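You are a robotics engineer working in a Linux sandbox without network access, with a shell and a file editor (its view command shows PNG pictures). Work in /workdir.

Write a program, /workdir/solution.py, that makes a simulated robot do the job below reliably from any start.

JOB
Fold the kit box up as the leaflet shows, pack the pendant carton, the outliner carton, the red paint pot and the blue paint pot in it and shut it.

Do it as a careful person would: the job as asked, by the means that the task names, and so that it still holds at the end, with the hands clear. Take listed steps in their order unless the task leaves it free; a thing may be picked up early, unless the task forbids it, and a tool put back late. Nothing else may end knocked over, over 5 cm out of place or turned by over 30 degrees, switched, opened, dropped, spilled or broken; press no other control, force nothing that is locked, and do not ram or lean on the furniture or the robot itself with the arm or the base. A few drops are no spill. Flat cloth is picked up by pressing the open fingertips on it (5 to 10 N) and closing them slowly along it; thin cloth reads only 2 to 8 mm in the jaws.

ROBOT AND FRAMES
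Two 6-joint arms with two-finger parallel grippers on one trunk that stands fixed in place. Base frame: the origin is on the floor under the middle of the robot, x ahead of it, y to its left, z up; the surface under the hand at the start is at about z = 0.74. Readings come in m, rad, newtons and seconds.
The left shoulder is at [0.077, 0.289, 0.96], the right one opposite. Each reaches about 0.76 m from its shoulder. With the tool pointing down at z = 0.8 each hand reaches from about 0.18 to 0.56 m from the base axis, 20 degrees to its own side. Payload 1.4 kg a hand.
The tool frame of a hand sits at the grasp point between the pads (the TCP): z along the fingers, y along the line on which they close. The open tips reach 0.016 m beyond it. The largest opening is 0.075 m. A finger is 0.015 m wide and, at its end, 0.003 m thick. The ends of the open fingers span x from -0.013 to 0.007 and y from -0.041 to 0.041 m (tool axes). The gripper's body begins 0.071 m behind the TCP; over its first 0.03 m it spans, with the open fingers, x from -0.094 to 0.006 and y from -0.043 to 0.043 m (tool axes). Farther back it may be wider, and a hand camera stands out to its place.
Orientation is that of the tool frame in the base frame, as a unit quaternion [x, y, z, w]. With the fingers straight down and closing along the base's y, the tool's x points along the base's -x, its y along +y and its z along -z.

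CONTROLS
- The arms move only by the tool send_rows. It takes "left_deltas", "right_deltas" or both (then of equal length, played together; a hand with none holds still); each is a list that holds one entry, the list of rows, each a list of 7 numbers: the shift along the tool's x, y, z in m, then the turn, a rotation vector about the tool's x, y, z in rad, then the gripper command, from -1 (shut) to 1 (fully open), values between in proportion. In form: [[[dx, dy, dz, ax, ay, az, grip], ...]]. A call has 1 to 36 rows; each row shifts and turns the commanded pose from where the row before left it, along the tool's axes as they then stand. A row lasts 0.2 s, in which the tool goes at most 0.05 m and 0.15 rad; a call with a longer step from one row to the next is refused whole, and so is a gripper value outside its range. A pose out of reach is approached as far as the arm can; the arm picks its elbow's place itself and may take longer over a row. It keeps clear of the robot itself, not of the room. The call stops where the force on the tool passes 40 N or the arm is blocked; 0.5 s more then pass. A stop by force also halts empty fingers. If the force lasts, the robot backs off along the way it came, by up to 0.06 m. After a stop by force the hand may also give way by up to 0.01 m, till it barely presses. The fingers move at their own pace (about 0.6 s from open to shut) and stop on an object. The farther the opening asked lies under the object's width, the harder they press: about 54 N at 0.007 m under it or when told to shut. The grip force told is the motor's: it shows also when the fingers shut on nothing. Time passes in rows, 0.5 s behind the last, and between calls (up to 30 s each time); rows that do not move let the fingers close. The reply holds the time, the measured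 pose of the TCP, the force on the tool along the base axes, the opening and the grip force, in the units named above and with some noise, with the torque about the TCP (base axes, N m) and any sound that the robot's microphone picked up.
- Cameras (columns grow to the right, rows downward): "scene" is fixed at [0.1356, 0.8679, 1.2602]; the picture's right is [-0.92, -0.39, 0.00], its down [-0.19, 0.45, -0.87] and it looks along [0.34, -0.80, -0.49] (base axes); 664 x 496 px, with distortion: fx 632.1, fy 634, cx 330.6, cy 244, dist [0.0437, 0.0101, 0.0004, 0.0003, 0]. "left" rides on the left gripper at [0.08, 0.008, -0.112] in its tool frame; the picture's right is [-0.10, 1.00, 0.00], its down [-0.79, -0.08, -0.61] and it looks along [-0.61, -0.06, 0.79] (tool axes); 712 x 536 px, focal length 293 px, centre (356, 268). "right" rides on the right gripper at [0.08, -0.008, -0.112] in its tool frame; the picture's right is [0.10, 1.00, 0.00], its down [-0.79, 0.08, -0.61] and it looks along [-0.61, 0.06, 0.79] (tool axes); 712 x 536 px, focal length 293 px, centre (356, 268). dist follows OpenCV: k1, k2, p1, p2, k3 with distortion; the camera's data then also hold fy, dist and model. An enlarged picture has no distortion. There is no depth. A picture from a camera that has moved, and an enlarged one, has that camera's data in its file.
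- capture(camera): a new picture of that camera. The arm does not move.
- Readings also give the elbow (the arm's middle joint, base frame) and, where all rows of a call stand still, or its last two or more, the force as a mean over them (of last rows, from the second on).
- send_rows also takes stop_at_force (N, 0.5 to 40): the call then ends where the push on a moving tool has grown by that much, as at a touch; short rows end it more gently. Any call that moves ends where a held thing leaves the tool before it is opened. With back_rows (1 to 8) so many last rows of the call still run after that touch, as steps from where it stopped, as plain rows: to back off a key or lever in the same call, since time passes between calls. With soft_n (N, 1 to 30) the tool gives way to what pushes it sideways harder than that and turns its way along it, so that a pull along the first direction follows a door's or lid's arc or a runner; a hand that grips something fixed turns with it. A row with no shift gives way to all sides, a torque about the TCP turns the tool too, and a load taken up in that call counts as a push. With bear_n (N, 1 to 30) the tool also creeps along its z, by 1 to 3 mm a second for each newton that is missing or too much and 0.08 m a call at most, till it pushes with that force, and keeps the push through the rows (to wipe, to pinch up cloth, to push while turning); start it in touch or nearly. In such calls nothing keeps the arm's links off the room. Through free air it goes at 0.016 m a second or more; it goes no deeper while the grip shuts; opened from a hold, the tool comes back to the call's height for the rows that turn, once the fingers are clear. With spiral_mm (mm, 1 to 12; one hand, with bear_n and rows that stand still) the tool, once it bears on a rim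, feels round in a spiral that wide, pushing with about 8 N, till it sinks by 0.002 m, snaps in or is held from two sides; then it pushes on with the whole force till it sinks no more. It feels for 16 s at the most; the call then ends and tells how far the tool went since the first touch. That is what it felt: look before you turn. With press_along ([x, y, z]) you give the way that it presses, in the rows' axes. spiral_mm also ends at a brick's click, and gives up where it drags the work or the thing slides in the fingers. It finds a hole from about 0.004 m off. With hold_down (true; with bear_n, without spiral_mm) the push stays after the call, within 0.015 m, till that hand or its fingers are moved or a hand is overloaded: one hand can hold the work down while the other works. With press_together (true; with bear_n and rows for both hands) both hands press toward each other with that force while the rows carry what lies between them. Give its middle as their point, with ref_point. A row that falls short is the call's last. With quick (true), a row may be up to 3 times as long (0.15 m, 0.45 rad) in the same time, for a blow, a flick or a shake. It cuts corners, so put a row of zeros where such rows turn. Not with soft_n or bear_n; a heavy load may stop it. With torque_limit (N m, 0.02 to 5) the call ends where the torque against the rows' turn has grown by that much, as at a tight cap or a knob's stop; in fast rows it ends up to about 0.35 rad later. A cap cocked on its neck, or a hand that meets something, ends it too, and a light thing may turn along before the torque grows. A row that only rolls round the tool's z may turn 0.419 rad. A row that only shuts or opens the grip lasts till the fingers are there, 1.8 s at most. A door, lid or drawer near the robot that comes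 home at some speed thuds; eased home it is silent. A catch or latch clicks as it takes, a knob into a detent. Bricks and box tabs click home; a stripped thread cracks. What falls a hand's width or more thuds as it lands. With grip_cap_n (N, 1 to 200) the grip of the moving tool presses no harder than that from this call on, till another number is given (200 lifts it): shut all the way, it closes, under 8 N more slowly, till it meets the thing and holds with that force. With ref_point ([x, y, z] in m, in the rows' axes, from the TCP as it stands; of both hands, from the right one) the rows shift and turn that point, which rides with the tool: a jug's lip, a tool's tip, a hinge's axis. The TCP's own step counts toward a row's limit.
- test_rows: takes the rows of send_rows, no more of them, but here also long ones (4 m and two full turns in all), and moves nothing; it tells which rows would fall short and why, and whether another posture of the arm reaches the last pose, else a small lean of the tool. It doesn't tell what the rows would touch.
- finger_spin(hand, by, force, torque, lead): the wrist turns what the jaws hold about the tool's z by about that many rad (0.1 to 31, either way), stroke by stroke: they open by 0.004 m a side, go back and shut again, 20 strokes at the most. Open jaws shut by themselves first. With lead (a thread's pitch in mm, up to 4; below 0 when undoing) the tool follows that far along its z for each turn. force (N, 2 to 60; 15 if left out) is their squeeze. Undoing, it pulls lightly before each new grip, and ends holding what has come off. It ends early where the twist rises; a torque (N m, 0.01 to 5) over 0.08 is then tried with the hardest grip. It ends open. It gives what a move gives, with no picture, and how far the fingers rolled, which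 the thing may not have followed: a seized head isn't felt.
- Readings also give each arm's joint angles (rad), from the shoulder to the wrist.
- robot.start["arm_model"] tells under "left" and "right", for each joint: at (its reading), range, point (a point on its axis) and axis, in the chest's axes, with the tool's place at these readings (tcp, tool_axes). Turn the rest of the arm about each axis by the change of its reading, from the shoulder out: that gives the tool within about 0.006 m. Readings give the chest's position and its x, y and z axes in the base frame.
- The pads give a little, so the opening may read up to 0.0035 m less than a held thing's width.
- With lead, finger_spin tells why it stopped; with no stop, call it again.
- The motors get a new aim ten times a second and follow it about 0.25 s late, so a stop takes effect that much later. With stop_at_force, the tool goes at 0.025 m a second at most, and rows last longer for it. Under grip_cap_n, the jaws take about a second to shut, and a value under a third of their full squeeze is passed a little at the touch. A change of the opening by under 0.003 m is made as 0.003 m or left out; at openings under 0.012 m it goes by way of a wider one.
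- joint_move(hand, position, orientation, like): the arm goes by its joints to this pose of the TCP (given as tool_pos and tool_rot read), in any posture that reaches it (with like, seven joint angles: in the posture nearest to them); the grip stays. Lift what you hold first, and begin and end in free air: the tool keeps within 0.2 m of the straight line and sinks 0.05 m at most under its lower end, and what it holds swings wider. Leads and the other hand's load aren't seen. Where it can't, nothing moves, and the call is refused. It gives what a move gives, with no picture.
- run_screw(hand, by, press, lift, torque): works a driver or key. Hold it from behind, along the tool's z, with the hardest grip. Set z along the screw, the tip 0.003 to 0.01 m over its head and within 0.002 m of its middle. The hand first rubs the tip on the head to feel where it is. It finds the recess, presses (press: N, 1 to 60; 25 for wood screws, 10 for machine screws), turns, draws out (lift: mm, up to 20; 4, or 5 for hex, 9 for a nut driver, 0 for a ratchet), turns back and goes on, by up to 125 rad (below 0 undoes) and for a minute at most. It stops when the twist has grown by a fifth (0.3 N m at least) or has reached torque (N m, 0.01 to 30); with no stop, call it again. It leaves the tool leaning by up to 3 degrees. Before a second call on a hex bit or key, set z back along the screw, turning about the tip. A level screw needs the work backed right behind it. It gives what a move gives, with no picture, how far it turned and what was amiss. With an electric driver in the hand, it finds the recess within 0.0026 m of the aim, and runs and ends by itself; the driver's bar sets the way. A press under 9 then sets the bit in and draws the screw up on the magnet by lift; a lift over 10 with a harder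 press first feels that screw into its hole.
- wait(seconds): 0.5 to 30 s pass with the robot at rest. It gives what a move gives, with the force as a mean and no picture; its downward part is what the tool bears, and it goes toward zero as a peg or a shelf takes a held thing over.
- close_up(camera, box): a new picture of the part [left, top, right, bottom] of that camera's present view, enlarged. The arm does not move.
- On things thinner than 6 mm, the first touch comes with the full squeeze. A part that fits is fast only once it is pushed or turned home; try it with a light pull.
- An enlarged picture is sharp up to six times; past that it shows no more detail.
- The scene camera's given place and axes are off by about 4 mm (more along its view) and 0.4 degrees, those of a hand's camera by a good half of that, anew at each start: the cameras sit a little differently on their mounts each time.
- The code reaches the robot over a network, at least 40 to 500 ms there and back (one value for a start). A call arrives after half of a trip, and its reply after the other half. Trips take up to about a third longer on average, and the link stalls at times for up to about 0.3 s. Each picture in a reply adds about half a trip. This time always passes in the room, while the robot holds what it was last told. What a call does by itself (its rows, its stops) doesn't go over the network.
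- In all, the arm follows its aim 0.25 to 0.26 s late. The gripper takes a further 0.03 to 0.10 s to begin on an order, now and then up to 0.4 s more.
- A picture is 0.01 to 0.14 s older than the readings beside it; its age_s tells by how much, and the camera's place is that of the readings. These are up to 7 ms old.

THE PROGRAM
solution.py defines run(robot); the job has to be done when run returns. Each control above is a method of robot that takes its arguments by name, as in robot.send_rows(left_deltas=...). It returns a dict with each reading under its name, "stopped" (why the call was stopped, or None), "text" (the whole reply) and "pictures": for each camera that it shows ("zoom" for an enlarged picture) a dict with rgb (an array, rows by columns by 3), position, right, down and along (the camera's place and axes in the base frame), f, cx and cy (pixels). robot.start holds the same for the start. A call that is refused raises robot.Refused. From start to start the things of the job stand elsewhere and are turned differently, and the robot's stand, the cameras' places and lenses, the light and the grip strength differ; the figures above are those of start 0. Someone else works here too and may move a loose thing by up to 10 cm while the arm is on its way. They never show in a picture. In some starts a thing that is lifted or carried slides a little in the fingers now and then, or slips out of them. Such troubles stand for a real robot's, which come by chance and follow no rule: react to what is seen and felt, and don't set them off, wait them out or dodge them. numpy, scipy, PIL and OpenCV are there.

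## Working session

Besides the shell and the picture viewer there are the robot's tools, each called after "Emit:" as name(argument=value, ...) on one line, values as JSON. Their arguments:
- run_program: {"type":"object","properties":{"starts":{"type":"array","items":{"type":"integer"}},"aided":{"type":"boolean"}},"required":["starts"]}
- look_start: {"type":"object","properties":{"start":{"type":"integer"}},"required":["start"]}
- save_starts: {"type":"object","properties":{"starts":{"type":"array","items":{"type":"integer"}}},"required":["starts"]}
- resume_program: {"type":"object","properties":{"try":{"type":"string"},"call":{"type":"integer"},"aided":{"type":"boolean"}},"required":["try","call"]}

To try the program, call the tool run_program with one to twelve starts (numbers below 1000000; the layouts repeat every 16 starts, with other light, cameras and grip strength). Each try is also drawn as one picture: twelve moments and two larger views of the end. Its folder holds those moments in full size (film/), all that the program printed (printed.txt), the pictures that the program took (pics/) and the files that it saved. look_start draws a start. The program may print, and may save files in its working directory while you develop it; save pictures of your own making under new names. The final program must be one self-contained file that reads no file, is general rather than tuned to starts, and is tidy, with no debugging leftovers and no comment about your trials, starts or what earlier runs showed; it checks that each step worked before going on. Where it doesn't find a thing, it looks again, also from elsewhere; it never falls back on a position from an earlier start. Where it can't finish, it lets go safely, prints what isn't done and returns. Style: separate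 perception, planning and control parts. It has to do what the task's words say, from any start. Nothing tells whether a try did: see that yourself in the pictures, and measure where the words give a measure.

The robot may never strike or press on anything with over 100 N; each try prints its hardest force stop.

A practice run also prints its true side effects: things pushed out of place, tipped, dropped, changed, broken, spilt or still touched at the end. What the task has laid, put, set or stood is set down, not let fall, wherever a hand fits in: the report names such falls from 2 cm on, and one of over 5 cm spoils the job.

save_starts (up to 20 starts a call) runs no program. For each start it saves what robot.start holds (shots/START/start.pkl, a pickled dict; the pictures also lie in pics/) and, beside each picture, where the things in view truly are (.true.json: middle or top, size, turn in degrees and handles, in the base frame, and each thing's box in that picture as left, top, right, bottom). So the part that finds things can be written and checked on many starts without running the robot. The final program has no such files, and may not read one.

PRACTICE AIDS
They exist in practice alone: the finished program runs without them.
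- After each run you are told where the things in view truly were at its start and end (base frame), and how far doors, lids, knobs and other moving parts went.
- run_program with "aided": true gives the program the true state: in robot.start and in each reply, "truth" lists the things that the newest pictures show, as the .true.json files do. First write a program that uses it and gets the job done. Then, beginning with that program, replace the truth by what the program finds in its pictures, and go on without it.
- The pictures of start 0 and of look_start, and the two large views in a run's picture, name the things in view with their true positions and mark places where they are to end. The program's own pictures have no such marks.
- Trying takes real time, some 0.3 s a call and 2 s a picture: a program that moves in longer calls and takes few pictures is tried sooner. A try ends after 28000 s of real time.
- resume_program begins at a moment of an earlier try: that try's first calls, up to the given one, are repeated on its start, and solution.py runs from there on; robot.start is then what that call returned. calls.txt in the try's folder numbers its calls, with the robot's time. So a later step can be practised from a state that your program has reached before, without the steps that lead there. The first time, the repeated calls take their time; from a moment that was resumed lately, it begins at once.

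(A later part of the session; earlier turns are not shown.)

```bash
cd /workdir; sed -n 331,600p src/e_control.py
```

```text
    def land(self, roll, opening):
        rig, lever = self.rig, self.lever
        rig.park(rig.other(self.hand))
        rig.travel(self.hand, Goal(lever.foot + STANDOFF * Z, lever.turn(0), lever.tip(opening), opening))
        self.foot = self.hand.touch_down(lever.foot + rig.sight(self.hand, rig.room.box, lever.foot), lever.press)
        self.press(roll, opening)

    def press(self, roll, opening, grip=None, cap=None):
        self.foot = vec(*self.foot[:2], self.hand.where(self.lever.tip(self.hand.opening))[2])
        self.hand.move(self.goal(roll, opening, grip), grip_cap=cap)

    def squeeze(self, roll, expected, cap):
        """Rolls while the jaws press on. True if they have met the edge."""
        self.press(roll, expected, max(expected - 11, 6), cap)
        return self.hand.squeeze > 2

    def fold(self, span, angle, wanted):
        """span gives the distance from the anchor to the edge at a panel's angle.
        Returns the angle at which the panel should now rest."""
        hand, level = self.hand, self.LEVEL if angle < 10 else 0.0
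        self.land(level, min(span(angle) + self.SLACK, MAX_OPENING))
        for _ in range(4):
            held = self.squeeze(level, span(angle), self.BITE) or self.squeeze(level, hand.opening, self.BITE)
            bite, roll = hand.opening, level
            while held and roll < self.lever.most - 1:
                roll += (self.lever.most - level) / 3
                held = self.squeeze(roll, hand.opening - 1, self.SQUEEZE)
            hand.wait(self.DWELL)
            angle = max(angle, rest_angle(angle + 1.25 * (roll - level) - 4))
            wide, level = min(bite + 7, MAX_OPENING), 0.0
            hand.move(self.goal(roll, hand.opening + 6), self.goal(roll * 0.6, wide), self.goal(level, wide))
            if angle > wanted or not held:
                break
        self.leave(level, wide)
        return angle

    def leave(self, roll, opening):
        self.hand.move(self.goal(roll, opening, pressing=0), Goal(self.foot + 75 * Z, speed=12))

    def push_over(self, span, inset, last, spare):
        """Closes the jaws on a panel that is half up, till the free fingertip has pushed it to the last angle."""
        hand, most = self.hand, self.lever.most
        narrow = (CARD / 2 * (1 + cosd(last)) + inset * sind(last)) / sind(last - most) - spare
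        self.land(2, min(span + self.SLACK, MAX_OPENING))
        for share in np.linspace(0, 1, 6):
            self.press(2 + share * (most - 2), span - 3 + share * (narrow - span + 3), cap=self.SQUEEZE)
        hand.wait(self.LONG_DWELL)
        hand.move(self.goal(most * 0.7, narrow + 14), self.goal(most * 0.3, inset + 16), self.goal(2, inset + 28))
        self.leave(2, inset + 28)
        return rest_angle(last)


class Pushing:
    """One hand follows a path against the card's spring while the other keeps the blank in place."""

    MOST = 11.0

    def __init__(self, rig, plan):
        self.rig, self.plan, self.box = rig, plan, rig.room.box
        self.hand = rig.hands[plan.hand]
        self.holder = rig.other(self.hand)
        self.foot, self.shift = None, np.zeros(3)

    def hold_down(self):
        rig, hold = self.rig, replace(self.plan.holder, grip=0.0)
        over = replace(hold, p=hold.p + STANDOFF * Z)
        rig.make_way(self.holder, swept_spheres(self.holder.arm, [over, hold]))
        rig.travel(self.holder, over)
        self.shift = rig.sight(self.holder, self.box, hold.p)
        self.holder.touch_down(hold.p + self.shift, HOLD)
        self.foot = self.holder.where() - self.shift

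    def stop_with(self, path):
        """Sets the other hand's fingertips beside a wall, so that the box cannot slide that way."""
        self.rig.travel(self.holder, path[0])
        self.shift = self.rig.sight(self.holder, self.box, path[-1].p)
        self.holder.move(*(replace(goal, p=goal.p + self.shift, speed=8) for goal in path[1:]))
        self.holder.settle(path[-1].p + self.shift)
        self.foot = self.holder.where() - self.shift

    def approach(self):
        first, second = self.plan.path[:2]
        self.rig.travel(self.hand, replace(first, p=first.p + self.shift))
        self.shift = self.rig.sight(self.hand, self.box, second.p)
        self.foot = self.holder.where() - self.shift

    def slid(self):
        """How far the blank has moved, taking the other hand along."""
        if self.foot is not None:
            self.shift = (self.holder.where() - self.foot) * (1, 1, 0)
        return self.shift

    def step(self, goal):
        pressing = goal.force.any()
        if pressing:
            self.hand.correct(self.MOST)
        else:
            self.hand.trim = self.hand.trim * 0.3
        self.hand.move(replace(goal, p=goal.p + self.slid(), speed=8 if pressing else 15))
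        if goal.dwell:
            self.hand.wait(goal.dwell)

    def follow(self, goals):
        for goal in goals:
            self.step(goal)

    def let_go(self):
        self.foot = None
        self.holder.lift_off()

    def run(self):
        self.hold_down()
        self.approach()
        self.follow(self.plan.path[1:])
        self.let_go()


def latch_front(rig, plan):
    """True if the tabs clicked."""
    rolling, clicks = Pushing(rig, plan.roll), rig.link.clicks
    pincher, presser = rolling.hand, rolling.holder
    rolling.hold_down()
    rolling.approach()
    rolling.follow(plan.roll.path[1:-1])
    for cap in (25, 8):  # a light pinch lets the inner wall slide down into its slots
        pincher.move(Goal(grip=0), Goal(), Goal(), Goal(), grip_cap=cap)
    rolled = rolling.box.folded(ROLLED).moved(*(rolling.box.origin + rolling.slid())[:2], rolling.box.yaw)
    rolling.let_go()
    if rig.link.clicks < clicks + 2:
        rig.expect(rolled, 4, 2)
        rig.travel(presser, replace(plan.press, p=plan.press.p + rolling.shift + STANDOFF * Z, grip=0.0))
        rig.take_in(rig.view(presser))
        presser.touch_down(rig.room.box.at(*rolling.box.local(plan.press.p)), 6)
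        for force in (20, 27, 32, 36):
            if rig.link.clicks < clicks + 2:
                presser.move(Goal(presser.where(), force=-force * Z))
        presser.lift_off()
    pincher.move(Goal(grip=36), Goal(), grip_cap=20)
    pincher.lift_off()
    return rig.link.clicks > clicks


def shut_lid(rig, plan):
    rear, fore = Pushing(rig, plan.over), Pushing(rig, plan.tuck)
    rig.park(rear.hand)
    rear.stop_with(plan.stop.path)
    rear.approach()
    rear.follow(plan.over.path[1:])
    fore.shift, rear.foot = rear.shift, None
    *folding, away = plan.tuck.path
    steps = len(plan.lower.path) - 1
    fore.follow(folding[:-steps])
    for lower, tuck in zip(plan.lower.path, folding[-steps:]):
        rear.step(lower)
        fore.shift = (rear.hand.where() - lower.p) * (1, 1, 0)
        fore.step(tuck)
    rear.step(plan.lower.path[-1])
    fore.follow([away] + plan.press.path)
    fore.let_go()


def slide_box(rig, plan):
    """Takes the blank by a raised side and slides it to another place."""
    hand, path = rig.hands[plan.hand], plan.path
    rig.park(rig.other(hand))
    rig.travel(hand, path[0])
    shift = rig.sight(hand, rig.room.box, path[1].p)
    hand.move(*(replace(goal, p=goal.p + shift) for goal in path[1:4]), grip_cap=20)
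    hand.move(*path[4:-2])
    hand.move(Goal(hand.where()), Goal(grip=path[-1].grip))
    hand.move(Goal(hand.where() + path[-1].p - path[-2].p))


class Carrying:
    """Takes an item and sets it down elsewhere."""

    SQUEEZE = 14.0

    def __init__(self, rig, plan):
        self.rig, self.plan, self.hand = rig, plan, rig.hands[plan.hand]
        self.above = HOVER + 25 * (plan.target.origin[2] > TABLE or plan.item.origin[2] > TABLE)

    def check_hold(self):
        if abs(self.hand.opening - self.plan.width) > 7:
            raise Trouble(f"the {self.plan.item.name} is not in the jaws")

    def look(self, item):
        measured = measure_item(self.rig.view(self.hand), item)
        if measured is None:
            raise Trouble(f"the {item.name} is not where it should be")
        self.rig.room.items[item.name] = measured
        return measured

    def take(self):
        rig, plan, hand = self.rig, self.plan, self.hand
        rig.park(rig.other(hand))
        rig.travel(hand, plan.goal(plan.item, self.above, 16))
        item = self.look(plan.item)
        hand.move(plan.goal(item, 35))
        hand.lower_to(plan.goal(item).p, 25, 0)
        hand.move(Goal(grip=0), *[Goal()] * 4, grip_cap=self.SQUEEZE)
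        self.check_hold()
        del rig.room.items[item.name]
        hand.move(plan.goal(item, self.above))
        self.check_hold()

    def bring(self):
        """Gives the place and turn that the tool needs for the item to stand on the target."""
        rig, plan, hand, target = self.rig, self.plan, self.hand, self.plan.target
        rig.travel(hand, replace(plan.goal(target, self.above), grip=0.0), 45.0)
        self.check_hold()
        held = replace(target, origin=hand.where() - plan.height * Z)
        if target.origin[2] > TABLE:
            target = replace(target, origin=target.origin + rig.sight(hand, rig.room.box, target.origin, [held.corners()]))
            held = replace(held, origin=hand.where() - plan.height * Z)
        seen = measure_item(rig.view(hand), held) or held
        return target, plan.goal(replace(target, origin=target.origin + held.origin - seen.origin, yaw=2 * target.yaw - seen.yaw))

    def set_down(self, target, goal):
        hand = self.hand
        hand.move(replace(goal, p=goal.p + self.above * Z))
        hand.settle(goal.p)
        hand.lower_to(goal.p, 30, 5)
        self.check_hold()
        hand.move(Goal(grip=self.plan.width + 8), Goal(), Goal())
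        hand.move(Goal(hand.aimed()[0] + (self.above + 5) * Z, speed=10))
        self.look(target)

    def run(self):
        self.take()
        self.set_down(*self.bring())
```

```bash
cd /workdir; cat src/f_job.py dev/aid.py
```

```text
# ======================================================================================
# The job
# ======================================================================================

FOLDING_PLACE, ROLLING_PLACE, SHUTTING_PLACE = (372, 40, 0), (385, 110, 0), (372, 15, 0)


@dataclass
class Step:
    """A fold: how it is planned and done, and how far it has come."""
    what: str
    place: tuple  # where the box lies best for it
    plan: callable  # of the room
    do: callable  # of the plan; gives the angles that creases should have afterward
    creases: tuple  # those that may have changed
    wanted: float  # angle of the first of them that needs no further attempt
    least: float  # angle with which the job can still go on
    good: float = 0.45  # score of a plan that is good enough


class Job:
    def __init__(self, robot):
        self.rig = Rig(robot)
        self.room, self.arms = self.rig.room, self.rig.arms

    def take_stock(self):
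        rig, room, views = self.rig, self.room, []
        for _ in range(2):
            views += rig.survey()
            if rig.find_box(views):
                room.table = find_table(views)
                room.leaflet = room.table and find_leaflet(views, room.table)
            if room.leaflet and all([rig.find_item(views, item.name) for item in ITEMS]):
                break
        else:
            raise Trouble("blank, table, leaflet and items were not all found")
        for hand in list(rig.hands.values())[::-1]:
            rig.calibrate(hand)

    # --- Making room

    def move_item(self, name, plan_of, done):
        """Carries an item as planned till it is where it should be."""
        for _ in range(5):
            if done(self.room.items[name]):
                return
            plan = plan_of(self.room.items[name])
            if plan.score < -0.2:
                raise Trouble(f"no hand can move the {name}")
            try:
                Carrying(self.rig, plan).run()
            except Trouble as trouble:
                print("Trying again:", trouble)
                self.rig.withdraw()
                self.search(name)
        if not done(self.room.items[name]):
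            raise Trouble(f"the {name} could not be put where it belongs")

    def search(self, name):
        rig = self.rig
        self.room.items.pop(name, None)
        views = rig.survey()
        if not rig.find_item(views, name):
            views.append(rig.best_view(self.room.box.at(0, 0, 0), Tracker.PLACE))
            if not rig.find_item(views, name):
                raise Trouble(f"the {name} is nowhere to be seen")

    def in_the_way(self, item, boxes, gap):
        return min(item.distance(box.cloud() * (1, 1, 0) + (TABLE + 10) * Z).min() for box in boxes) < gap

    def set_aside(self, item, boxes, gap):
        later = [next(stations(self.room, *place), self.room.box) for place in (FOLDING_PLACE, ROLLING_PLACE, SHUTTING_PLACE)]
        self.move_item(item.name, lambda item: plan_clearing(self.arms, self.room, item, boxes + later),
                       lambda item: not self.in_the_way(item, boxes, gap))

    def move_box(self, target):
        for _ in range(6):
            if self.room.box.apart(target) < 14:
                return
            stage, _ = plan_stage(self.arms, replace(self.room, items={}), target)
            way = swept(self.room.box, stage)
            for item in list(self.room.items.values()):
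                if item.origin[2] == TABLE and self.in_the_way(item, way[2:], 14):
                    self.set_aside(item, way, 14)
            stage, plan = plan_stage(self.arms, self.room, target)
            slide_box(self.rig, plan)
            self.rig.inspect(stage, [name for name in ("side+", "side-") if stage.angles[name] > 50])

    def arrange(self, step):
        """A plan for a step, after the box and the items were moved if they had to be."""
        room = self.room
        bare = replace(room, items={name: item for name, item in room.items.items() if item.origin[2] > TABLE})
        best, target = step.plan(bare).score, None
        if best < step.good and max(room.box.angles["side+"], room.box.angles["side-"]) > 50:
            for station in itertools.islice(stations(room, *step.place), 40):
                score = step.plan(replace(bare, box=station)).score
                if score > best + 0.05:
                    best, target = score, station
                if best >= step.good + 0.05:
                    break
        if target is not None:
            self.move_box(target)
        plan = step.plan(room)
        for gap in (30, 60, 90):
            for item in list(room.items.values()):
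                if (item.origin[2] == TABLE and plan.score < step.good and self.in_the_way(item, [room.box], gap)
                        and step.plan(replace(room, items={})).score > plan.score + 0.1):
                    self.set_aside(item, [room.box], gap)
                    plan = step.plan(room)
        if plan.score < 0:
            raise Trouble("the hands cannot get at the box")
        return plan

    # --- Folding

    def carry_out(self, step):
        for _ in range(4):
            if self.room.box.angles[step.creases[0]] >= step.wanted:
                return
            try:
                expected = step.do(self.arrange(step))
            except Trouble as trouble:
                print("Trying again:", trouble)
                self.rig.withdraw()
                expected = {}
            self.rig.inspect(self.room.box.folded(expected), step.creases)
        if self.room.box.angles[step.creases[0]] < step.least:
            raise Trouble(f"{step.what} did not work")

    def levering(self, name, place, offsets, depth, inset, then=None):
        """The steps that lift a panel off the table and, if told, push it far past square."""
        rig, room = self.rig, self.room

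        def span(inset):
            return lambda angle: inset + depth * cosd(angle)

        def planner(inset, press):
            return lambda room: plan_lever(self.arms, room, name, offsets, inset, press, rig.parked_spheres())

        steps = [Step(f"lifting the {name}", place, planner(inset, 24),
                      lambda plan: {name: Levering(rig, plan).fold(span(inset), room.box.angles[name], 38)}, (name,), 35, 30, 0.7)]
        if then:
            far_inset, last, spare, wanted = then
            steps.append(Step(f"folding the {name}", place, planner(far_inset, 22),
                              lambda plan: {name: Levering(rig, plan).push_over(span(far_inset)(room.box.angles[name]), far_inset, last, spare)},
                              (name,), wanted, wanted - 12, 0.7))
        return steps

    def pushing(self, what, place, plan_of, expected, wanted, least, *moved_along):
        def push(plan):
            Pushing(self.rig, plan).run()
            return expected

        return Step(what, place, lambda room: plan_of(self.arms, room), push, (*expected, *moved_along), wanted, least)

    def folding_steps(self):
        sides = [self.levering(name, FOLDING_PLACE, (0, -25, 25, -50, 50), 53, 11, (27, 135, 5, 73)) for name in ("side+", "side-")]
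        steps = sum(sorted(sides, key=lambda steps: -steps[0].plan(replace(self.room, items={})).score), [])
        steps += self.levering("inner", FOLDING_PLACE, (0, -12, 12), 49.7, 3)
        for name in ("back ear+", "back ear-", "front ear+", "front ear-"):
            steps.append(self.pushing(f"folding the {name}", FOLDING_PLACE, partial(plan_ear, name=name), {name: 90}, 82, 70, "side" + name[-1]))
        steps.append(self.pushing("raising the front wall", ROLLING_PLACE, plan_raise, {"front": 44, "inner": 52}, 33, 25))
        steps.append(Step("latching the front wall", ROLLING_PLACE, lambda room: plan_latch(self.arms, room),
                          lambda plan: LATCHED if latch_front(self.rig, plan) else {}, ("top", "front", "inner", "side+", "side-"), 74, 74))
        for name in ("wing+", "wing-"):
            steps += self.levering(name, SHUTTING_PLACE, (230, 215, 245), 45, 18, (34, 156, 7, 86))
        steps += self.levering("flap", SHUTTING_PLACE, (0, -15, 15), 43, 18, (30, 113, 0, 60))
        steps.append(self.pushing("raising the lid", SHUTTING_PLACE, plan_lift_lid, {"back": 40, "lid": 0}, 30, 25, "flap"))
        return steps

    def shutting_step(self):
        def shut(plan):
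            shut_lid(self.rig, plan)
            return dict.fromkeys(LID_PARTS, 90)

        return Step("shutting the lid", SHUTTING_PLACE, lambda room: plan_shut(self.arms, room), shut, ("lid", "back"), 85, 83)

    # --- Packing

    def pack(self, name):
        def inside(item):
            return np.abs(self.room.box.local(item.corners())[:, :2]).max() < 66

        def plan_of(item):
            plan = plan_packing(self.arms, self.room, item)
            return plan if plan.score > 0 else plan_clearing(self.arms, self.room, item, [self.room.box])

        self.move_item(name, plan_of, inside)

    def tasks(self):
        """What is to be done, in order: pairs of words and an action."""
        tasks = [(step.what, partial(self.carry_out, step)) for step in self.folding_steps()]
        tasks.append(("placing the box", partial(self.arrange, self.shutting_step())))
        tasks += [(f"packing the {item.name}", partial(self.pack, item.name)) for item in ITEMS]
        return tasks + [("shutting the lid", partial(self.carry_out, self.shutting_step()))]


def run(robot):
    job, left = Job(robot), ["everything"]
    try:
        job.take_stock()
        tasks = job.tasks()
        for number, (_, action) in enumerate(tasks):
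            left = [what for what, _ in tasks[number:]]
            action()
        print("The box is folded, packed and shut.")
    except Trouble as trouble:
        print(f"Stopped: {trouble}. Not done: {', '.join(left)}.")
    try:
        job.rig.withdraw()
        for hand in job.rig.hands.values():
            job.rig.park(hand)
    except Trouble as trouble:
        print(f"The hands could not be parked: {trouble}.")


# ---- development harness ----
import pickle,time,traceback
np.set_printoptions(precision=1,suppress=True,linewidth=200)
NAMES={'right side':'side+','left side':'side-','right front ear':'front ear+','left front ear':'front ear-','right back ear':'back ear+','left back ear':'back ear-','front wall':'front','wall top':'top','inner wall':'inner','back wall':'back','lid':'lid','right lid wing':'wing+','left lid wing':'wing-','lid flap':'flap'}
SHORT=lambda n:''.join(w[0] for w in n.rstrip('+-').split())+n[-1] if n[-1] in '+-' else n
KEEP=True;VERB=set();WATCH=[];UNTIL=None;SIM=False;NOW=['']
I=lambda v:np.round(v).astype(int)
class Spy:
    "counts calls, keeps truth, pictures and the state for resuming"
    def __init__(s,robot,start=None):
        s.r=robot;s.start=start or robot.start;s.Refused=getattr(robot,'Refused',RuntimeError);s.n=0;s.time=0;s.things={};s.ang={};s.shots=[];s.marks={};s.rig=None;s.eat(robot.start);s.log=[];s.k=0
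    def eat(s,r):
        s.fresh={}
        for t in r.get('truth',[]):
            s.things[t['name']]=t
            if 'now' in t: s.fresh[NAMES[t['name'][8:]]]=t['now']
        s.ang.update(s.fresh)
    def __getattr__(s,k):
        def f(**kw):
            r=getattr(s.r,k)(**kw);s.n+=1;s.time=r.get('time_s',0) or s.time
            if r.get('heard'): print('SOUND',s.n,r['heard'])
            if r.get('stopped'): print('STOP',s.n,r['stopped'][:90])
            if k in('capture','close_up'):
                s.eat(r);pic=dict(list(r['pictures'].values())[0]);pic['rgb']=cv2.imencode('.png',pic['rgb'])[1] if KEEP and k=='capture' and pic['rgb'] is not None else None
                s.shots.append(dict(n=s.n,cam=kw['camera'],pic=pic,truth=r.get('truth'),ang=dict(s.ang),fresh=dict(s.fresh),q={h:x.q for h,x in s.rig.hands.items()},ws={h:x.opening for h,x in s.rig.hands.items()},step=NOW[0]))
            return r
        return f
    def box(s):
        t=s.things['kit box'];return Box(turn(Z,t['yaw']),vec(t['centre'][0]*1e3,t['centre'][1]*1e3,740),{**dict.fromkeys(PANELS,0.),**s.ang})
    def mark(s,name):
        g=s.rig;s.marks[name]=dict(n=s.n,task=name,order=s.order,ang=dict(s.ang),things=dict(s.things),room=pickle.dumps(plain(g.room)),tracker=(g.tracker.state,g.tracker.covariance),clicks=g.link.clicks,readings={k:v for k,v in g.link.readings.items() if k[:4] in('left','righ')},hands={h:{k:v for k,v in vars(x).items() if k not in('link','arm')} for h,x in g.hands.items()})
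    def save(s): pickle.dump(dict(shots=s.shots,marks=s.marks,log=s.log,start={**s.start,'pictures':{c:{k:v for k,v in p.items() if k!='rgb'} for c,p in s.start['pictures'].items()}}),open('data.pkl','wb'))
def plain(o):
    if hasattr(o,'__dataclass_fields__'): return ('@',type(o).__name__,{k:plain(v) for k,v in vars(o).items()})
    if isinstance(o,dict): return {k:plain(v) for k,v in o.items()}
    return o
def unplain(o):
    if isinstance(o,tuple) and len(o)==3 and isinstance(o[0],str) and o[0]=='@': return globals()[o[1]](**{k:unplain(v) for k,v in o[2].items()})
    if isinstance(o,dict): return {k:unplain(v) for k,v in o.items()}
    return o
def restore(job,S):
    rig=job.rig;SPY.n=S['n'];SPY.ang=S['ang'];SPY.things=S['things'];vars(rig.room).update(vars(unplain(pickle.loads(S['room']))));rig.tracker.adopt(*S['tracker']);rig.link.clicks=S['clicks']
    for h,d in S['hands'].items(): vars(rig.hands[h]).update(d)
def run(robot):
    global SPY
    S=globals().get('STATE');SPY=Spy(robot,S and S['start']);job=Job(SPY);SPY.rig=job.rig;t0=time.time()
    try:
        if S: restore(job,S);job.rig.link.readings.update(S['readings']);job.rig.link.readings.update(robot.start)
        else: job.take_stock();print('table',I(job.room.table.origin[:2]),job.room.table.yaw,*[n[:3]+str(I(i.origin[:2])) for n,i in job.room.items.items()])
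        tasks=job.tasks();SPY.order=[w for w,_ in tasks]
        if S: tasks.sort(key=lambda t:S['order'].index(t[0]) if t[0] in S['order'] else SPY.order.index(t[0]));tasks=tasks[[w for w,_ in tasks].index(S['task']):];SPY.order=S['order']
        for what,action in tasks:
            SPY.mark(what);NOW[0]=what;print(f'== {what} (call {SPY.n}, t {SPY.time:.0f}, real {time.time()-t0:.0f})')
            if UNTIL and UNTIL in what: break
            action()
        else: print('DONE')
    except Trouble as e: print('TROUBLE',e)
    except Exception: print(traceback.format_exc())
    try:
        job.rig.withdraw()
        for h in job.rig.hands.values(): job.rig.park(h)
    except Exception as e: print('parking',e)
    print('end call',SPY.n,'t %.0f'%SPY.time)
    if not SIM: SPY.save();print('\n'*60)
def zoom(P,half=130):
    cam=SPY.start['pictures']['scene'];d=np.array(P)/1e3-cam['position'];z=d@np.array(cam['along'])
    u=cam['f']*(d@np.array(cam['right']))/z+cam['cx'];v=cam['f']*(d@np.array(cam['down']))/z+cam['cy'];r=half/1e3*cam['f']/z
    u=np.clip(u,r,664-r);v=np.clip(v,r*.75,496-r*.75)
    SPY.close_up(camera='scene',box=[float(x) for x in(u-r,v-r*.747,u+r,v+r*.747)])
def hook(owner,name,before=None,after=None):
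    g=globals();orig=g[name] if owner is None else getattr(owner,name)
    def f(*a,**k):
        if before: before(*a,**k)
        r=orig(*a,**k)
        if after: after(r,*a,**k)
        return r
    g.__setitem__(name,f) if owner is None else setattr(owner,name,f)
def desc(R):
    z=-R[:,2];L=exp_rot(np.cross(Z,z)/max(np.linalg.norm(np.cross(Z,z)),1e-9)*np.arccos(np.clip(z[2],-1,1)));Y0=L.T@R@DOWN.T
    return '(%.0f %.0f,%.0f)'%(np.degrees(np.arctan2(Y0[1,0],Y0[0,0])),*np.degrees(np.arcsin(z[:2])))
verb=lambda:any(v in NOW[0] for v in VERB)
def angles(B,names): return ' '.join(f"{SHORT(n)}={B.angles[n]:.0f}"+(f"/{SPY.fresh[n]:.0f}" if n in SPY.fresh else f"/({SPY.ang[n]:.0f})" if n in SPY.ang else '') for n in names)
SHARES=[]
def _see0(T,view,loose=(),radius=24): SPY.shots[-1].setdefault('see',[]).append(dict(before=(T.state,T.covariance),loose=loose,radius=radius)) if SPY.shots else 0
def _see1(r,T,view,*a,**k): SHARES.append('-' if r is None else '%.0f'%(r*100))
hook(Tracker,'see',_see0,_see1)
def _insp(r,rig,box,creases=()):
    B=rig.room.box;e=B.origin[:2]-SPY.box().origin[:2] if 'kit box' in SPY.things and SPY.fresh else ''
    print('  box',I(B.origin[:2]),I(B.yaw),I(e) if len(e) else '',angles(B,[n for n in CREASES if n in creases or abs(B.angles[n]-SPY.fresh.get(n,B.angles[n]))>3]),'|',*SHARES[-9:]);SHARES.clear()
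hook(Rig,'inspect',None,_insp)
hook(Rig,'sight',None,lambda r,*a,**k:SHARES.append(SHARES.pop()+'[%.0f]'%np.linalg.norm(r)) if SHARES else 0)
def _lev(lv,*a): l=lv.lever;print('  lever',l.hand,I(lv.rig.room.box.local(l.foot)[:2]),l.side,l.lean,l.most,'%.2f'%l.score)
hook(Levering,'land',_lev)
def true_tool(rig,h,names=()):
    "tool pose in the box frame, from a picture"
    T=rig.tracker;keep=T.state,T.covariance;v=rig.view(h);B=T.box().folded({n:SPY.fresh[n] for n in names if n in SPY.fresh});T.expect(B,5,2)
    T.reset(T.ERRORS[h.name][Arm.LOCAL],GIVE*-h.arm.torques(h.q,h.force,h.tip),.02);st,_,met=T.fit(v,T.state,(24,16,10,6,4,3));p,R=h.arm.true_pose(v.q,st[T.ERRORS[h.name]]);B=T.box(st);T.adopt(*keep)
    return B.local(p),B.R.T@R,B,met.mean() if len(met) else 0
def _press(r,lv,roll,*a,**k):
    if not verb(): return
    h=lv.hand;l=lv.lever;names=[n for n in CREASES if n in NOW[0]];p,R,B,m=true_tool(lv.rig,h,names);w=h.opening;out=lv.rig.room.box.R.T@l.out
    a,b=p+R@l.tip(w),p+R@(l.tip(w)*(1,-1,1));f=lv.rig.room.box.local(l.foot);Rr=h.arm.true_pose(h.q-GIVE*h.arm.torques(h.q,h.force,h.tip))[1]
    print(f'    r{roll:.0f} read {np.degrees(np.arcsin(-l.side*Rr[2,1])):.1f} true {np.degrees(np.arcsin(-l.side*R[2,1])):.1f} w{w:.1f} f{h.squeeze:.1f} anchor out {(a-f)@out:.1f} z {a[2]:.1f} free out {(b-f)@out:.1f} z {b[2]:.1f} slid {(B.origin-lv.rig.room.box.origin)@l.out:.0f} F',I(h.link.readings[h.name+'_contact_force']),'%.0f%%'%(100*m),*['%.0f'%SPY.fresh.get(n,-99) for n in names])
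hook(Levering,'press',None,_press)
def _push(pu,*a): p=pu.plan;print('  push',p.hand,'%.2f'%p.score,desc(p.path[1].R),desc(p.path[len(p.path)//2].R),*(['hold',I(pu.box.local(p.holder.p)[:2]),desc(p.holder.R)] if p.holder else []))
hook(Pushing,'hold_down',_push);hook(Pushing,'stop_with',_push)
def _step(r,pu,goal):
    if not verb(): return
    h=pu.hand;B=pu.box;zoom(h.where()-10*Z,120);W=WATCH or [n for n in CREASES if SPY.fresh.get(n,0)>3]
    print('   ',I(B.local(goal.p)),'e',I(B.local(h.where())-B.local(goal.p+pu.shift)),'F',I(h.pushing()@B.R),'sl',I((pu.slid()@B.R)[:2]),I(B.local(SPY.box().origin)[:2]),' '.join(f"{SHORT(n)}={SPY.fresh[n]:.0f}" for n in W if n in SPY.fresh))
hook(Pushing,'step',None,_step)
hook(None,'slide_box',lambda rig,p:print('  slide',p.hand,'%.2f'%p.score,I(rig.room.box.local(p.path[1].p)),'by',I(p.path[-2].p-p.path[1].p)[:2]))
def _car(c): p=c.plan;print('  carry',p.item.name[:4],p.hand,'%.2f'%p.score,I(p.item.origin[:2]),desc(p.goal(p.item).R),'->',I(p.target.origin),desc(p.goal(p.target).R))
hook(Carrying,'run',_car)
def _item(r,view,item,*a):
    t=SPY.things.get(item.name);print('    seen',r and (I(r.origin-item.origin)[:2],I(r.yaw-item.yaw)),'w%.1f'%view.opening,*(['true',I(np.array(t['centre'])*1e3-item.origin-item.size[2]/2*Z),t['tilt']] if t else []))
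hook(None,'measure_item',None,_item)
```

```bash
cd /workdir; for d in runs/047*; do echo "### $d"; grep -v '^$' $d/printed.txt | cut -c1-170 | head -60; done
```

```text
### runs/047_start14
table [ 190 -475] 0 pen[ 317 -324] out[ 482 -171] red[ 242 -159] blu[ 245 -252]
== lifting the side+ (call 31, t 66, real 37)
  lever right [ 66 -50] 1 0 42 1.30
    r-6 read -2.7 true -2.7 w73.3 f0.1 anchor out -2.1 z 1.4 free out 71.1 z -2.1 slid 0 F [-7 -2 26] 97% 0
    r-6 read -2.7 true -2.9 w64.9 f7.4 anchor out -1.5 z 1.1 free out 63.3 z -2.1 slid 0 F [ 6  4 22] 94% 0
    r10 read 9.8 true 9.5 w62.6 f11.2 anchor out -0.1 z 1.4 free out 61.6 z 11.7 slid -0 F [ 7  2 21] 93% 15
    r26 read 24.8 true 24.8 w58.0 f5.0 anchor out 3.4 z 2.5 free out 56.1 z 26.9 slid -1 F [ 6 -1 20] 91% 31
    r42 read 40.8 true 41.0 w44.5 f0.0 anchor out 2.9 z 5.3 free out 36.5 z 34.6 slid -0 F [ 2 -6 25] 93% 11
  box [344 112] -29 [0 0] s+=11/11 | 96 93 95 96 96 98 97[0] 98 98
  lever right [ 66 -50] 1 0 42 1.30
    r0 read -0.2 true -0.1 w71.6 f0.1 anchor out -1.0 z 2.6 free out 70.6 z 2.4 slid -0 F [-2 -8 18] 96% 11
    r0 read -0.4 true -0.3 w61.3 f9.4 anchor out 1.2 z 1.7 free out 62.5 z 1.4 slid -1 F [ 6  2 20] 97% 12
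    r14 read 13.6 true 13.6 w55.6 f9.8 anchor out 6.5 z 2.2 free out 60.6 z 15.3 slid -2 F [ 7  3 22] 96% 27
    r28 read 27.4 true 27.8 w51.7 f5.2 anchor out 9.4 z 4.5 free out 55.1 z 28.6 slid -2 F [ 6  0 25] 96% 40
    r42 read 41.6 true 42.0 w48.9 f8.0 anchor out 10.8 z 5.9 free out 47.2 z 38.7 slid -2 F [ 3 -6 26] 100% 53
    r0 read 0.6 true 0.6 w54.2 f0.2 anchor out 11.0 z 1.1 free out 65.2 z 1.6 slid -2 F [ 7  1 21] 93% 21
    r0 read 0.3 true 0.4 w49.1 f7.9 anchor out 11.8 z 1.2 free out 60.9 z 1.5 slid -2 F [ 0 -7 20] 95% 22
    r14 read 14.7 true 14.9 w48.1 f7.7 anchor out 12.3 z 2.7 free out 58.8 z 15.1 slid -2 F [ 8  1 21] 92% 36
    r28 read 27.9 true 28.5 w47.7 f6.2 anchor out 11.4 z 5.0 free out 53.3 z 27.8 slid -2 F [ 3 -4 26] 92% 50
    r42 read 41.6 true 42.0 w47.0 f9.0 anchor out 10.5 z 5.7 free out 45.5 z 37.2 slid -2 F [ 2 -6 27] 92% 63
  box [341 115] -30 [ 1 -1] s+=29/30 | 97[0] 95 96
  lever right [ 65 -50] 1 0 42 1.30
    r0 read 0.3 true 0.1 w65.7 f0.1 anchor out -2.7 z 1.3 free out 63.0 z 1.5 slid -1 F [-2 -6 22] 99% 30
    r0 read 0.5 true 0.4 w58.2 f10.4 anchor out -2.6 z 1.4 free out 55.6 z 1.7 slid -1 F [ 3 -2 22] 100% 31
    r14 read 13.5 true 13.6 w51.4 f5.5 anchor out 0.2 z 2.3 free out 50.2 z 14.4 slid -1 F [ 6  2 21] 100% 51
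    r28 read 27.4 true 27.8 w40.5 f0.0 anchor out 1.4 z 2.9 free out 37.2 z 21.8 slid -1 F [ 3 -3 27] 88% 78
  box [340 117] -30 [1 0] s+=45/44 | 98[1] 96 95
== folding the side+ (call 119, t 234, real 141)
end call 120 t 242
### runs/047_start3
table [ 290 -525] 0 pen[ 467 -228] out[ 503 -132] red[ 488 -306] blu[ 641 -234]
== lifting the side- (call 32, t 78, real 40)
  lever left [-66  50] 1 0 30 0.99
    r-6 read -3.0 true -3.3 w74.5 f0.1 anchor out 0.6 z 3.6 free out 75.0 z -0.7 slid 0 F [ 6 -1 22] 99% 0
    r-6 read -3.0 true -3.2 w60.1 f10.2 anchor out 4.4 z 2.2 free out 64.4 z -1.1 slid 1 F [-3  0 26] 98% 0
    r6 read 7.8 true 7.7 w59.6 f8.1 anchor out 4.7 z 2.2 free out 63.7 z 10.1 slid 0 F [-8 -1 25] 95% 12
    r18 read 19.7 true 19.7 w56.6 f9.3 anchor out 7.1 z 2.8 free out 60.3 z 21.9 slid 1 F [-7  0 25] 94% 25
    r30 read 32.0 true 31.9 w52.9 f6.8 anchor out 9.6 z 4.5 free out 54.5 z 32.5 slid 0 F [-6 -1 25] 92% 37
    r0 read 2.1 true 1.7 w53.6 f0.0 anchor out 9.6 z 1.9 free out 63.2 z 3.5 slid 0 F [-6 -2 26] 100% 17
    r0 read 2.3 true 1.9 w53.1 f14.3 anchor out 9.9 z 1.9 free out 63.0 z 3.6 slid -0 F [-6 -3 26] 98% 17
    r10 read 12.6 true 12.2 w51.1 f11.8 anchor out 11.8 z 2.3 free out 61.7 z 13.1 slid -0 F [-7  0 26] 100% 28
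    r20 read 23.0 true 22.9 w50.5 f8.5 anchor out 11.5 z 3.7 free out 58.0 z 23.3 slid 0 F [-8 -1 26] 98% 39
    r30 read 32.6 true 32.2 w50.0 f4.5 anchor out 11.2 z 5.0 free out 53.5 z 31.6 slid -0 F [-11   0  26] 96% 49
    r0 read 2.5 true 2.2 w48.9 f12.2 anchor out 13.2 z 2.2 free out 62.1 z 4.1 slid -0 F [-7 -1 26] 94% 22
    r10 read 13.1 true 12.7 w48.6 f10.7 anchor out 13.4 z 2.4 free out 60.8 z 13.1 slid -1 F [-8 -1 26] 95% 32
    r20 read 22.9 true 22.7 w48.3 f8.6 anchor out 12.9 z 3.7 free out 57.5 z 22.4 slid 0 F [-9  0 25] 98% 42
    r30 read 32.9 true 32.6 w48.0 f7.8 anchor out 12.7 z 4.6 free out 53.2 z 30.4 slid -0 F [-10  -1  26] 85% 52
  box [479 111] 11 [2 1] s-=25/25 | 99 96 89 96 98 94 96[1] 100 97
  lever left [-66  50] 1 0 30 0.98
    r0 read -0.2 true -0.2 w67.9 f0.0 anchor out 1.2 z 2.8 free out 69.1 z 2.6 slid -1 F [ 1  0 21] 94% 25
    r0 read 0.1 true 0.3 w58.2 f14.9 anchor out 2.0 z 2.5 free out 60.2 z 2.8 slid -1 F [-4 -1 24] 95% 26
    r10 read 10.3 true 10.3 w52.4 f8.0 anchor out 5.6 z 3.0 free out 57.1 z 12.3 slid -1 F [-5  0 25] 93% 38
    r20 read 21.2 true 21.3 w48.9 f8.4 anchor out 7.9 z 4.0 free out 53.4 z 21.8 slid -1 F [-7  1 26] 95% 50
STOP 96 stopped in row 4 (left hand): the force on the tool passed its limit at 40 N (the readings
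Trying again: the left arm did not get through: stopped in row 4 (left hand): the force on the tool passed its limit at 40 N (the readings are from after the stop); the c
TROUBLE the left hand cannot reach where it has to go
parking the left hand cannot reach where it has to go
end call 98 t 209
### runs/047_start9
table [ 235 -475] 0 pen[ 515 -123] out[ 458 -249] red[ 482 -339] blu[ 305 -222]
== lifting the side+ (call 32, t 64, real 36)
  lever left [65 50] -1 10 30 0.93
    r-6 read -3.5 true -4.3 w74.1 f0.0 anchor out 1.0 z 2.3 free out 74.9 z -3.2 slid 0 F [-8  2 26] 96% 0
    r-6 read -1.8 true -2.9 w61.4 f6.1 anchor out 7.9 z -0.1 free out 69.2 z -3.2 slid 0 F [ 3 -2 20] 88% 0
    r6 read 7.6 true 6.7 w55.6 f6.7 anchor out 7.9 z 0.9 free out 63.1 z 7.4 slid -0 F [ 6 -2 21] 96% 10
    r18 read 19.3 true 18.9 w53.5 f11.2 anchor out 9.8 z 1.6 free out 60.5 z 18.9 slid -0 F [ 8  1 20] 92% 22
    r30 read 30.5 true 30.2 w52.8 f7.9 anchor out 10.9 z 1.7 free out 56.5 z 28.3 slid -1 F [ 8 -2 20] 92% 34
    r0 read 1.7 true 0.8 w54.4 f0.1 anchor out 8.8 z 1.2 free out 63.1 z 1.9 slid 0 F [ 6 -2 22] 93% 16
    r0 read 2.1 true 1.4 w53.1 f8.2 anchor out 9.3 z 1.6 free out 62.3 z 2.9 slid -0 F [ 6 -2 21] 95% 16
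    r10 read 11.2 true 10.8 w52.7 f6.5 anchor out 9.3 z 2.5 free out 61.0 z 12.3 slid -1 F [ 7  0 21] 91% 26
    r20 read 21.0 true 20.8 w50.2 f9.5 anchor out 11.6 z 3.1 free out 58.5 z 21.0 slid -1 F [ 6  0 19] 88% 36
    r30 read 30.4 true 30.2 w49.7 f7.5 anchor out 12.7 z 2.3 free out 55.7 z 27.3 slid -2 F [ 9 -1 19] 92% 46
    r0 read 1.9 true 1.4 w49.1 f9.0 anchor out 11.5 z 2.2 free out 60.6 z 3.3 slid -1 F [ 6 -3 23] 96% 23
    r10 read 11.2 true 10.9 w48.5 f5.6 anchor out 11.4 z 3.3 free out 59.0 z 12.4 slid -1 F [ 7 -1 21] 96% 34
    r20 read 20.6 true 20.7 w47.4 f6.9 anchor out 11.8 z 4.8 free out 56.1 z 21.6 slid -1 F [ 6 -2 20] 88% 44
    r30 read 30.2 true 30.3 w47.1 f5.1 anchor out 12.7 z 3.5 free out 53.3 z 27.3 slid -2 F [ 8 -1 20] 91% 54
  box [351  32] 4 [ 1 -1] s+=28/27 | 96 97 96 95 98 98 82[0] 95 97
  lever left [65 50] -1 10 30 0.96
    r0 read 0.3 true -0.3 w66.2 f0.1 anchor out 2.1 z 1.6 free out 68.3 z 1.2 slid -1 F [-1  2 22] 95% 27
    r0 read 0.5 true 0.1 w56.3 f7.6 anchor out 2.2 z 2.4 free out 58.5 z 2.5 slid -1 F [ 6 -2 22] 95% 28
    r10 read 9.8 true 9.6 w54.5 f5.8 anchor out 2.4 z 2.9 free out 56.2 z 12.0 slid -1 F [ 6 -1 22] 96% 39
    r20 read 19.2 true 19.5 w51.3 f5.9 anchor out 4.9 z 2.5 free out 53.3 z 19.6 slid -1 F [ 7 -3 21] 95% 51
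    r30 read 29.0 true 29.1 w48.2 f6.3 anchor out 6.6 z 3.8 free out 48.7 z 27.3 slid -1 F [ 7  0 21] 95% 61
    r0 read 0.8 true 0.6 w48.9 f11.3 anchor out 6.4 z 2.7 free out 55.3 z 3.3 slid -1 F [ 7 -1 22] 98% 34
    r10 read 10.6 true 10.5 w45.0 f8.8 anchor out 7.9 z 3.6 free out 52.2 z 11.8 slid -2 F [ 7 -2 21] 93% 47
    r20 read 20.1 true 20.5 w41.4 f6.4 anchor out 11.7 z 3.3 free out 50.5 z 17.8 slid -2 F [ 7  0 20] 95% 57
    r30 read 30.3 true 30.5 w40.2 f8.5 anchor out 10.8 z 5.4 free out 45.4 z 25.9 slid -1 F [ 7 -1 20] 95% 68
  box [346  31] 5 [1 0] s+=36/35 | 87[0] 95 95
== folding the side+ (call 115, t 208, real 126)
end call 116 t 216
```

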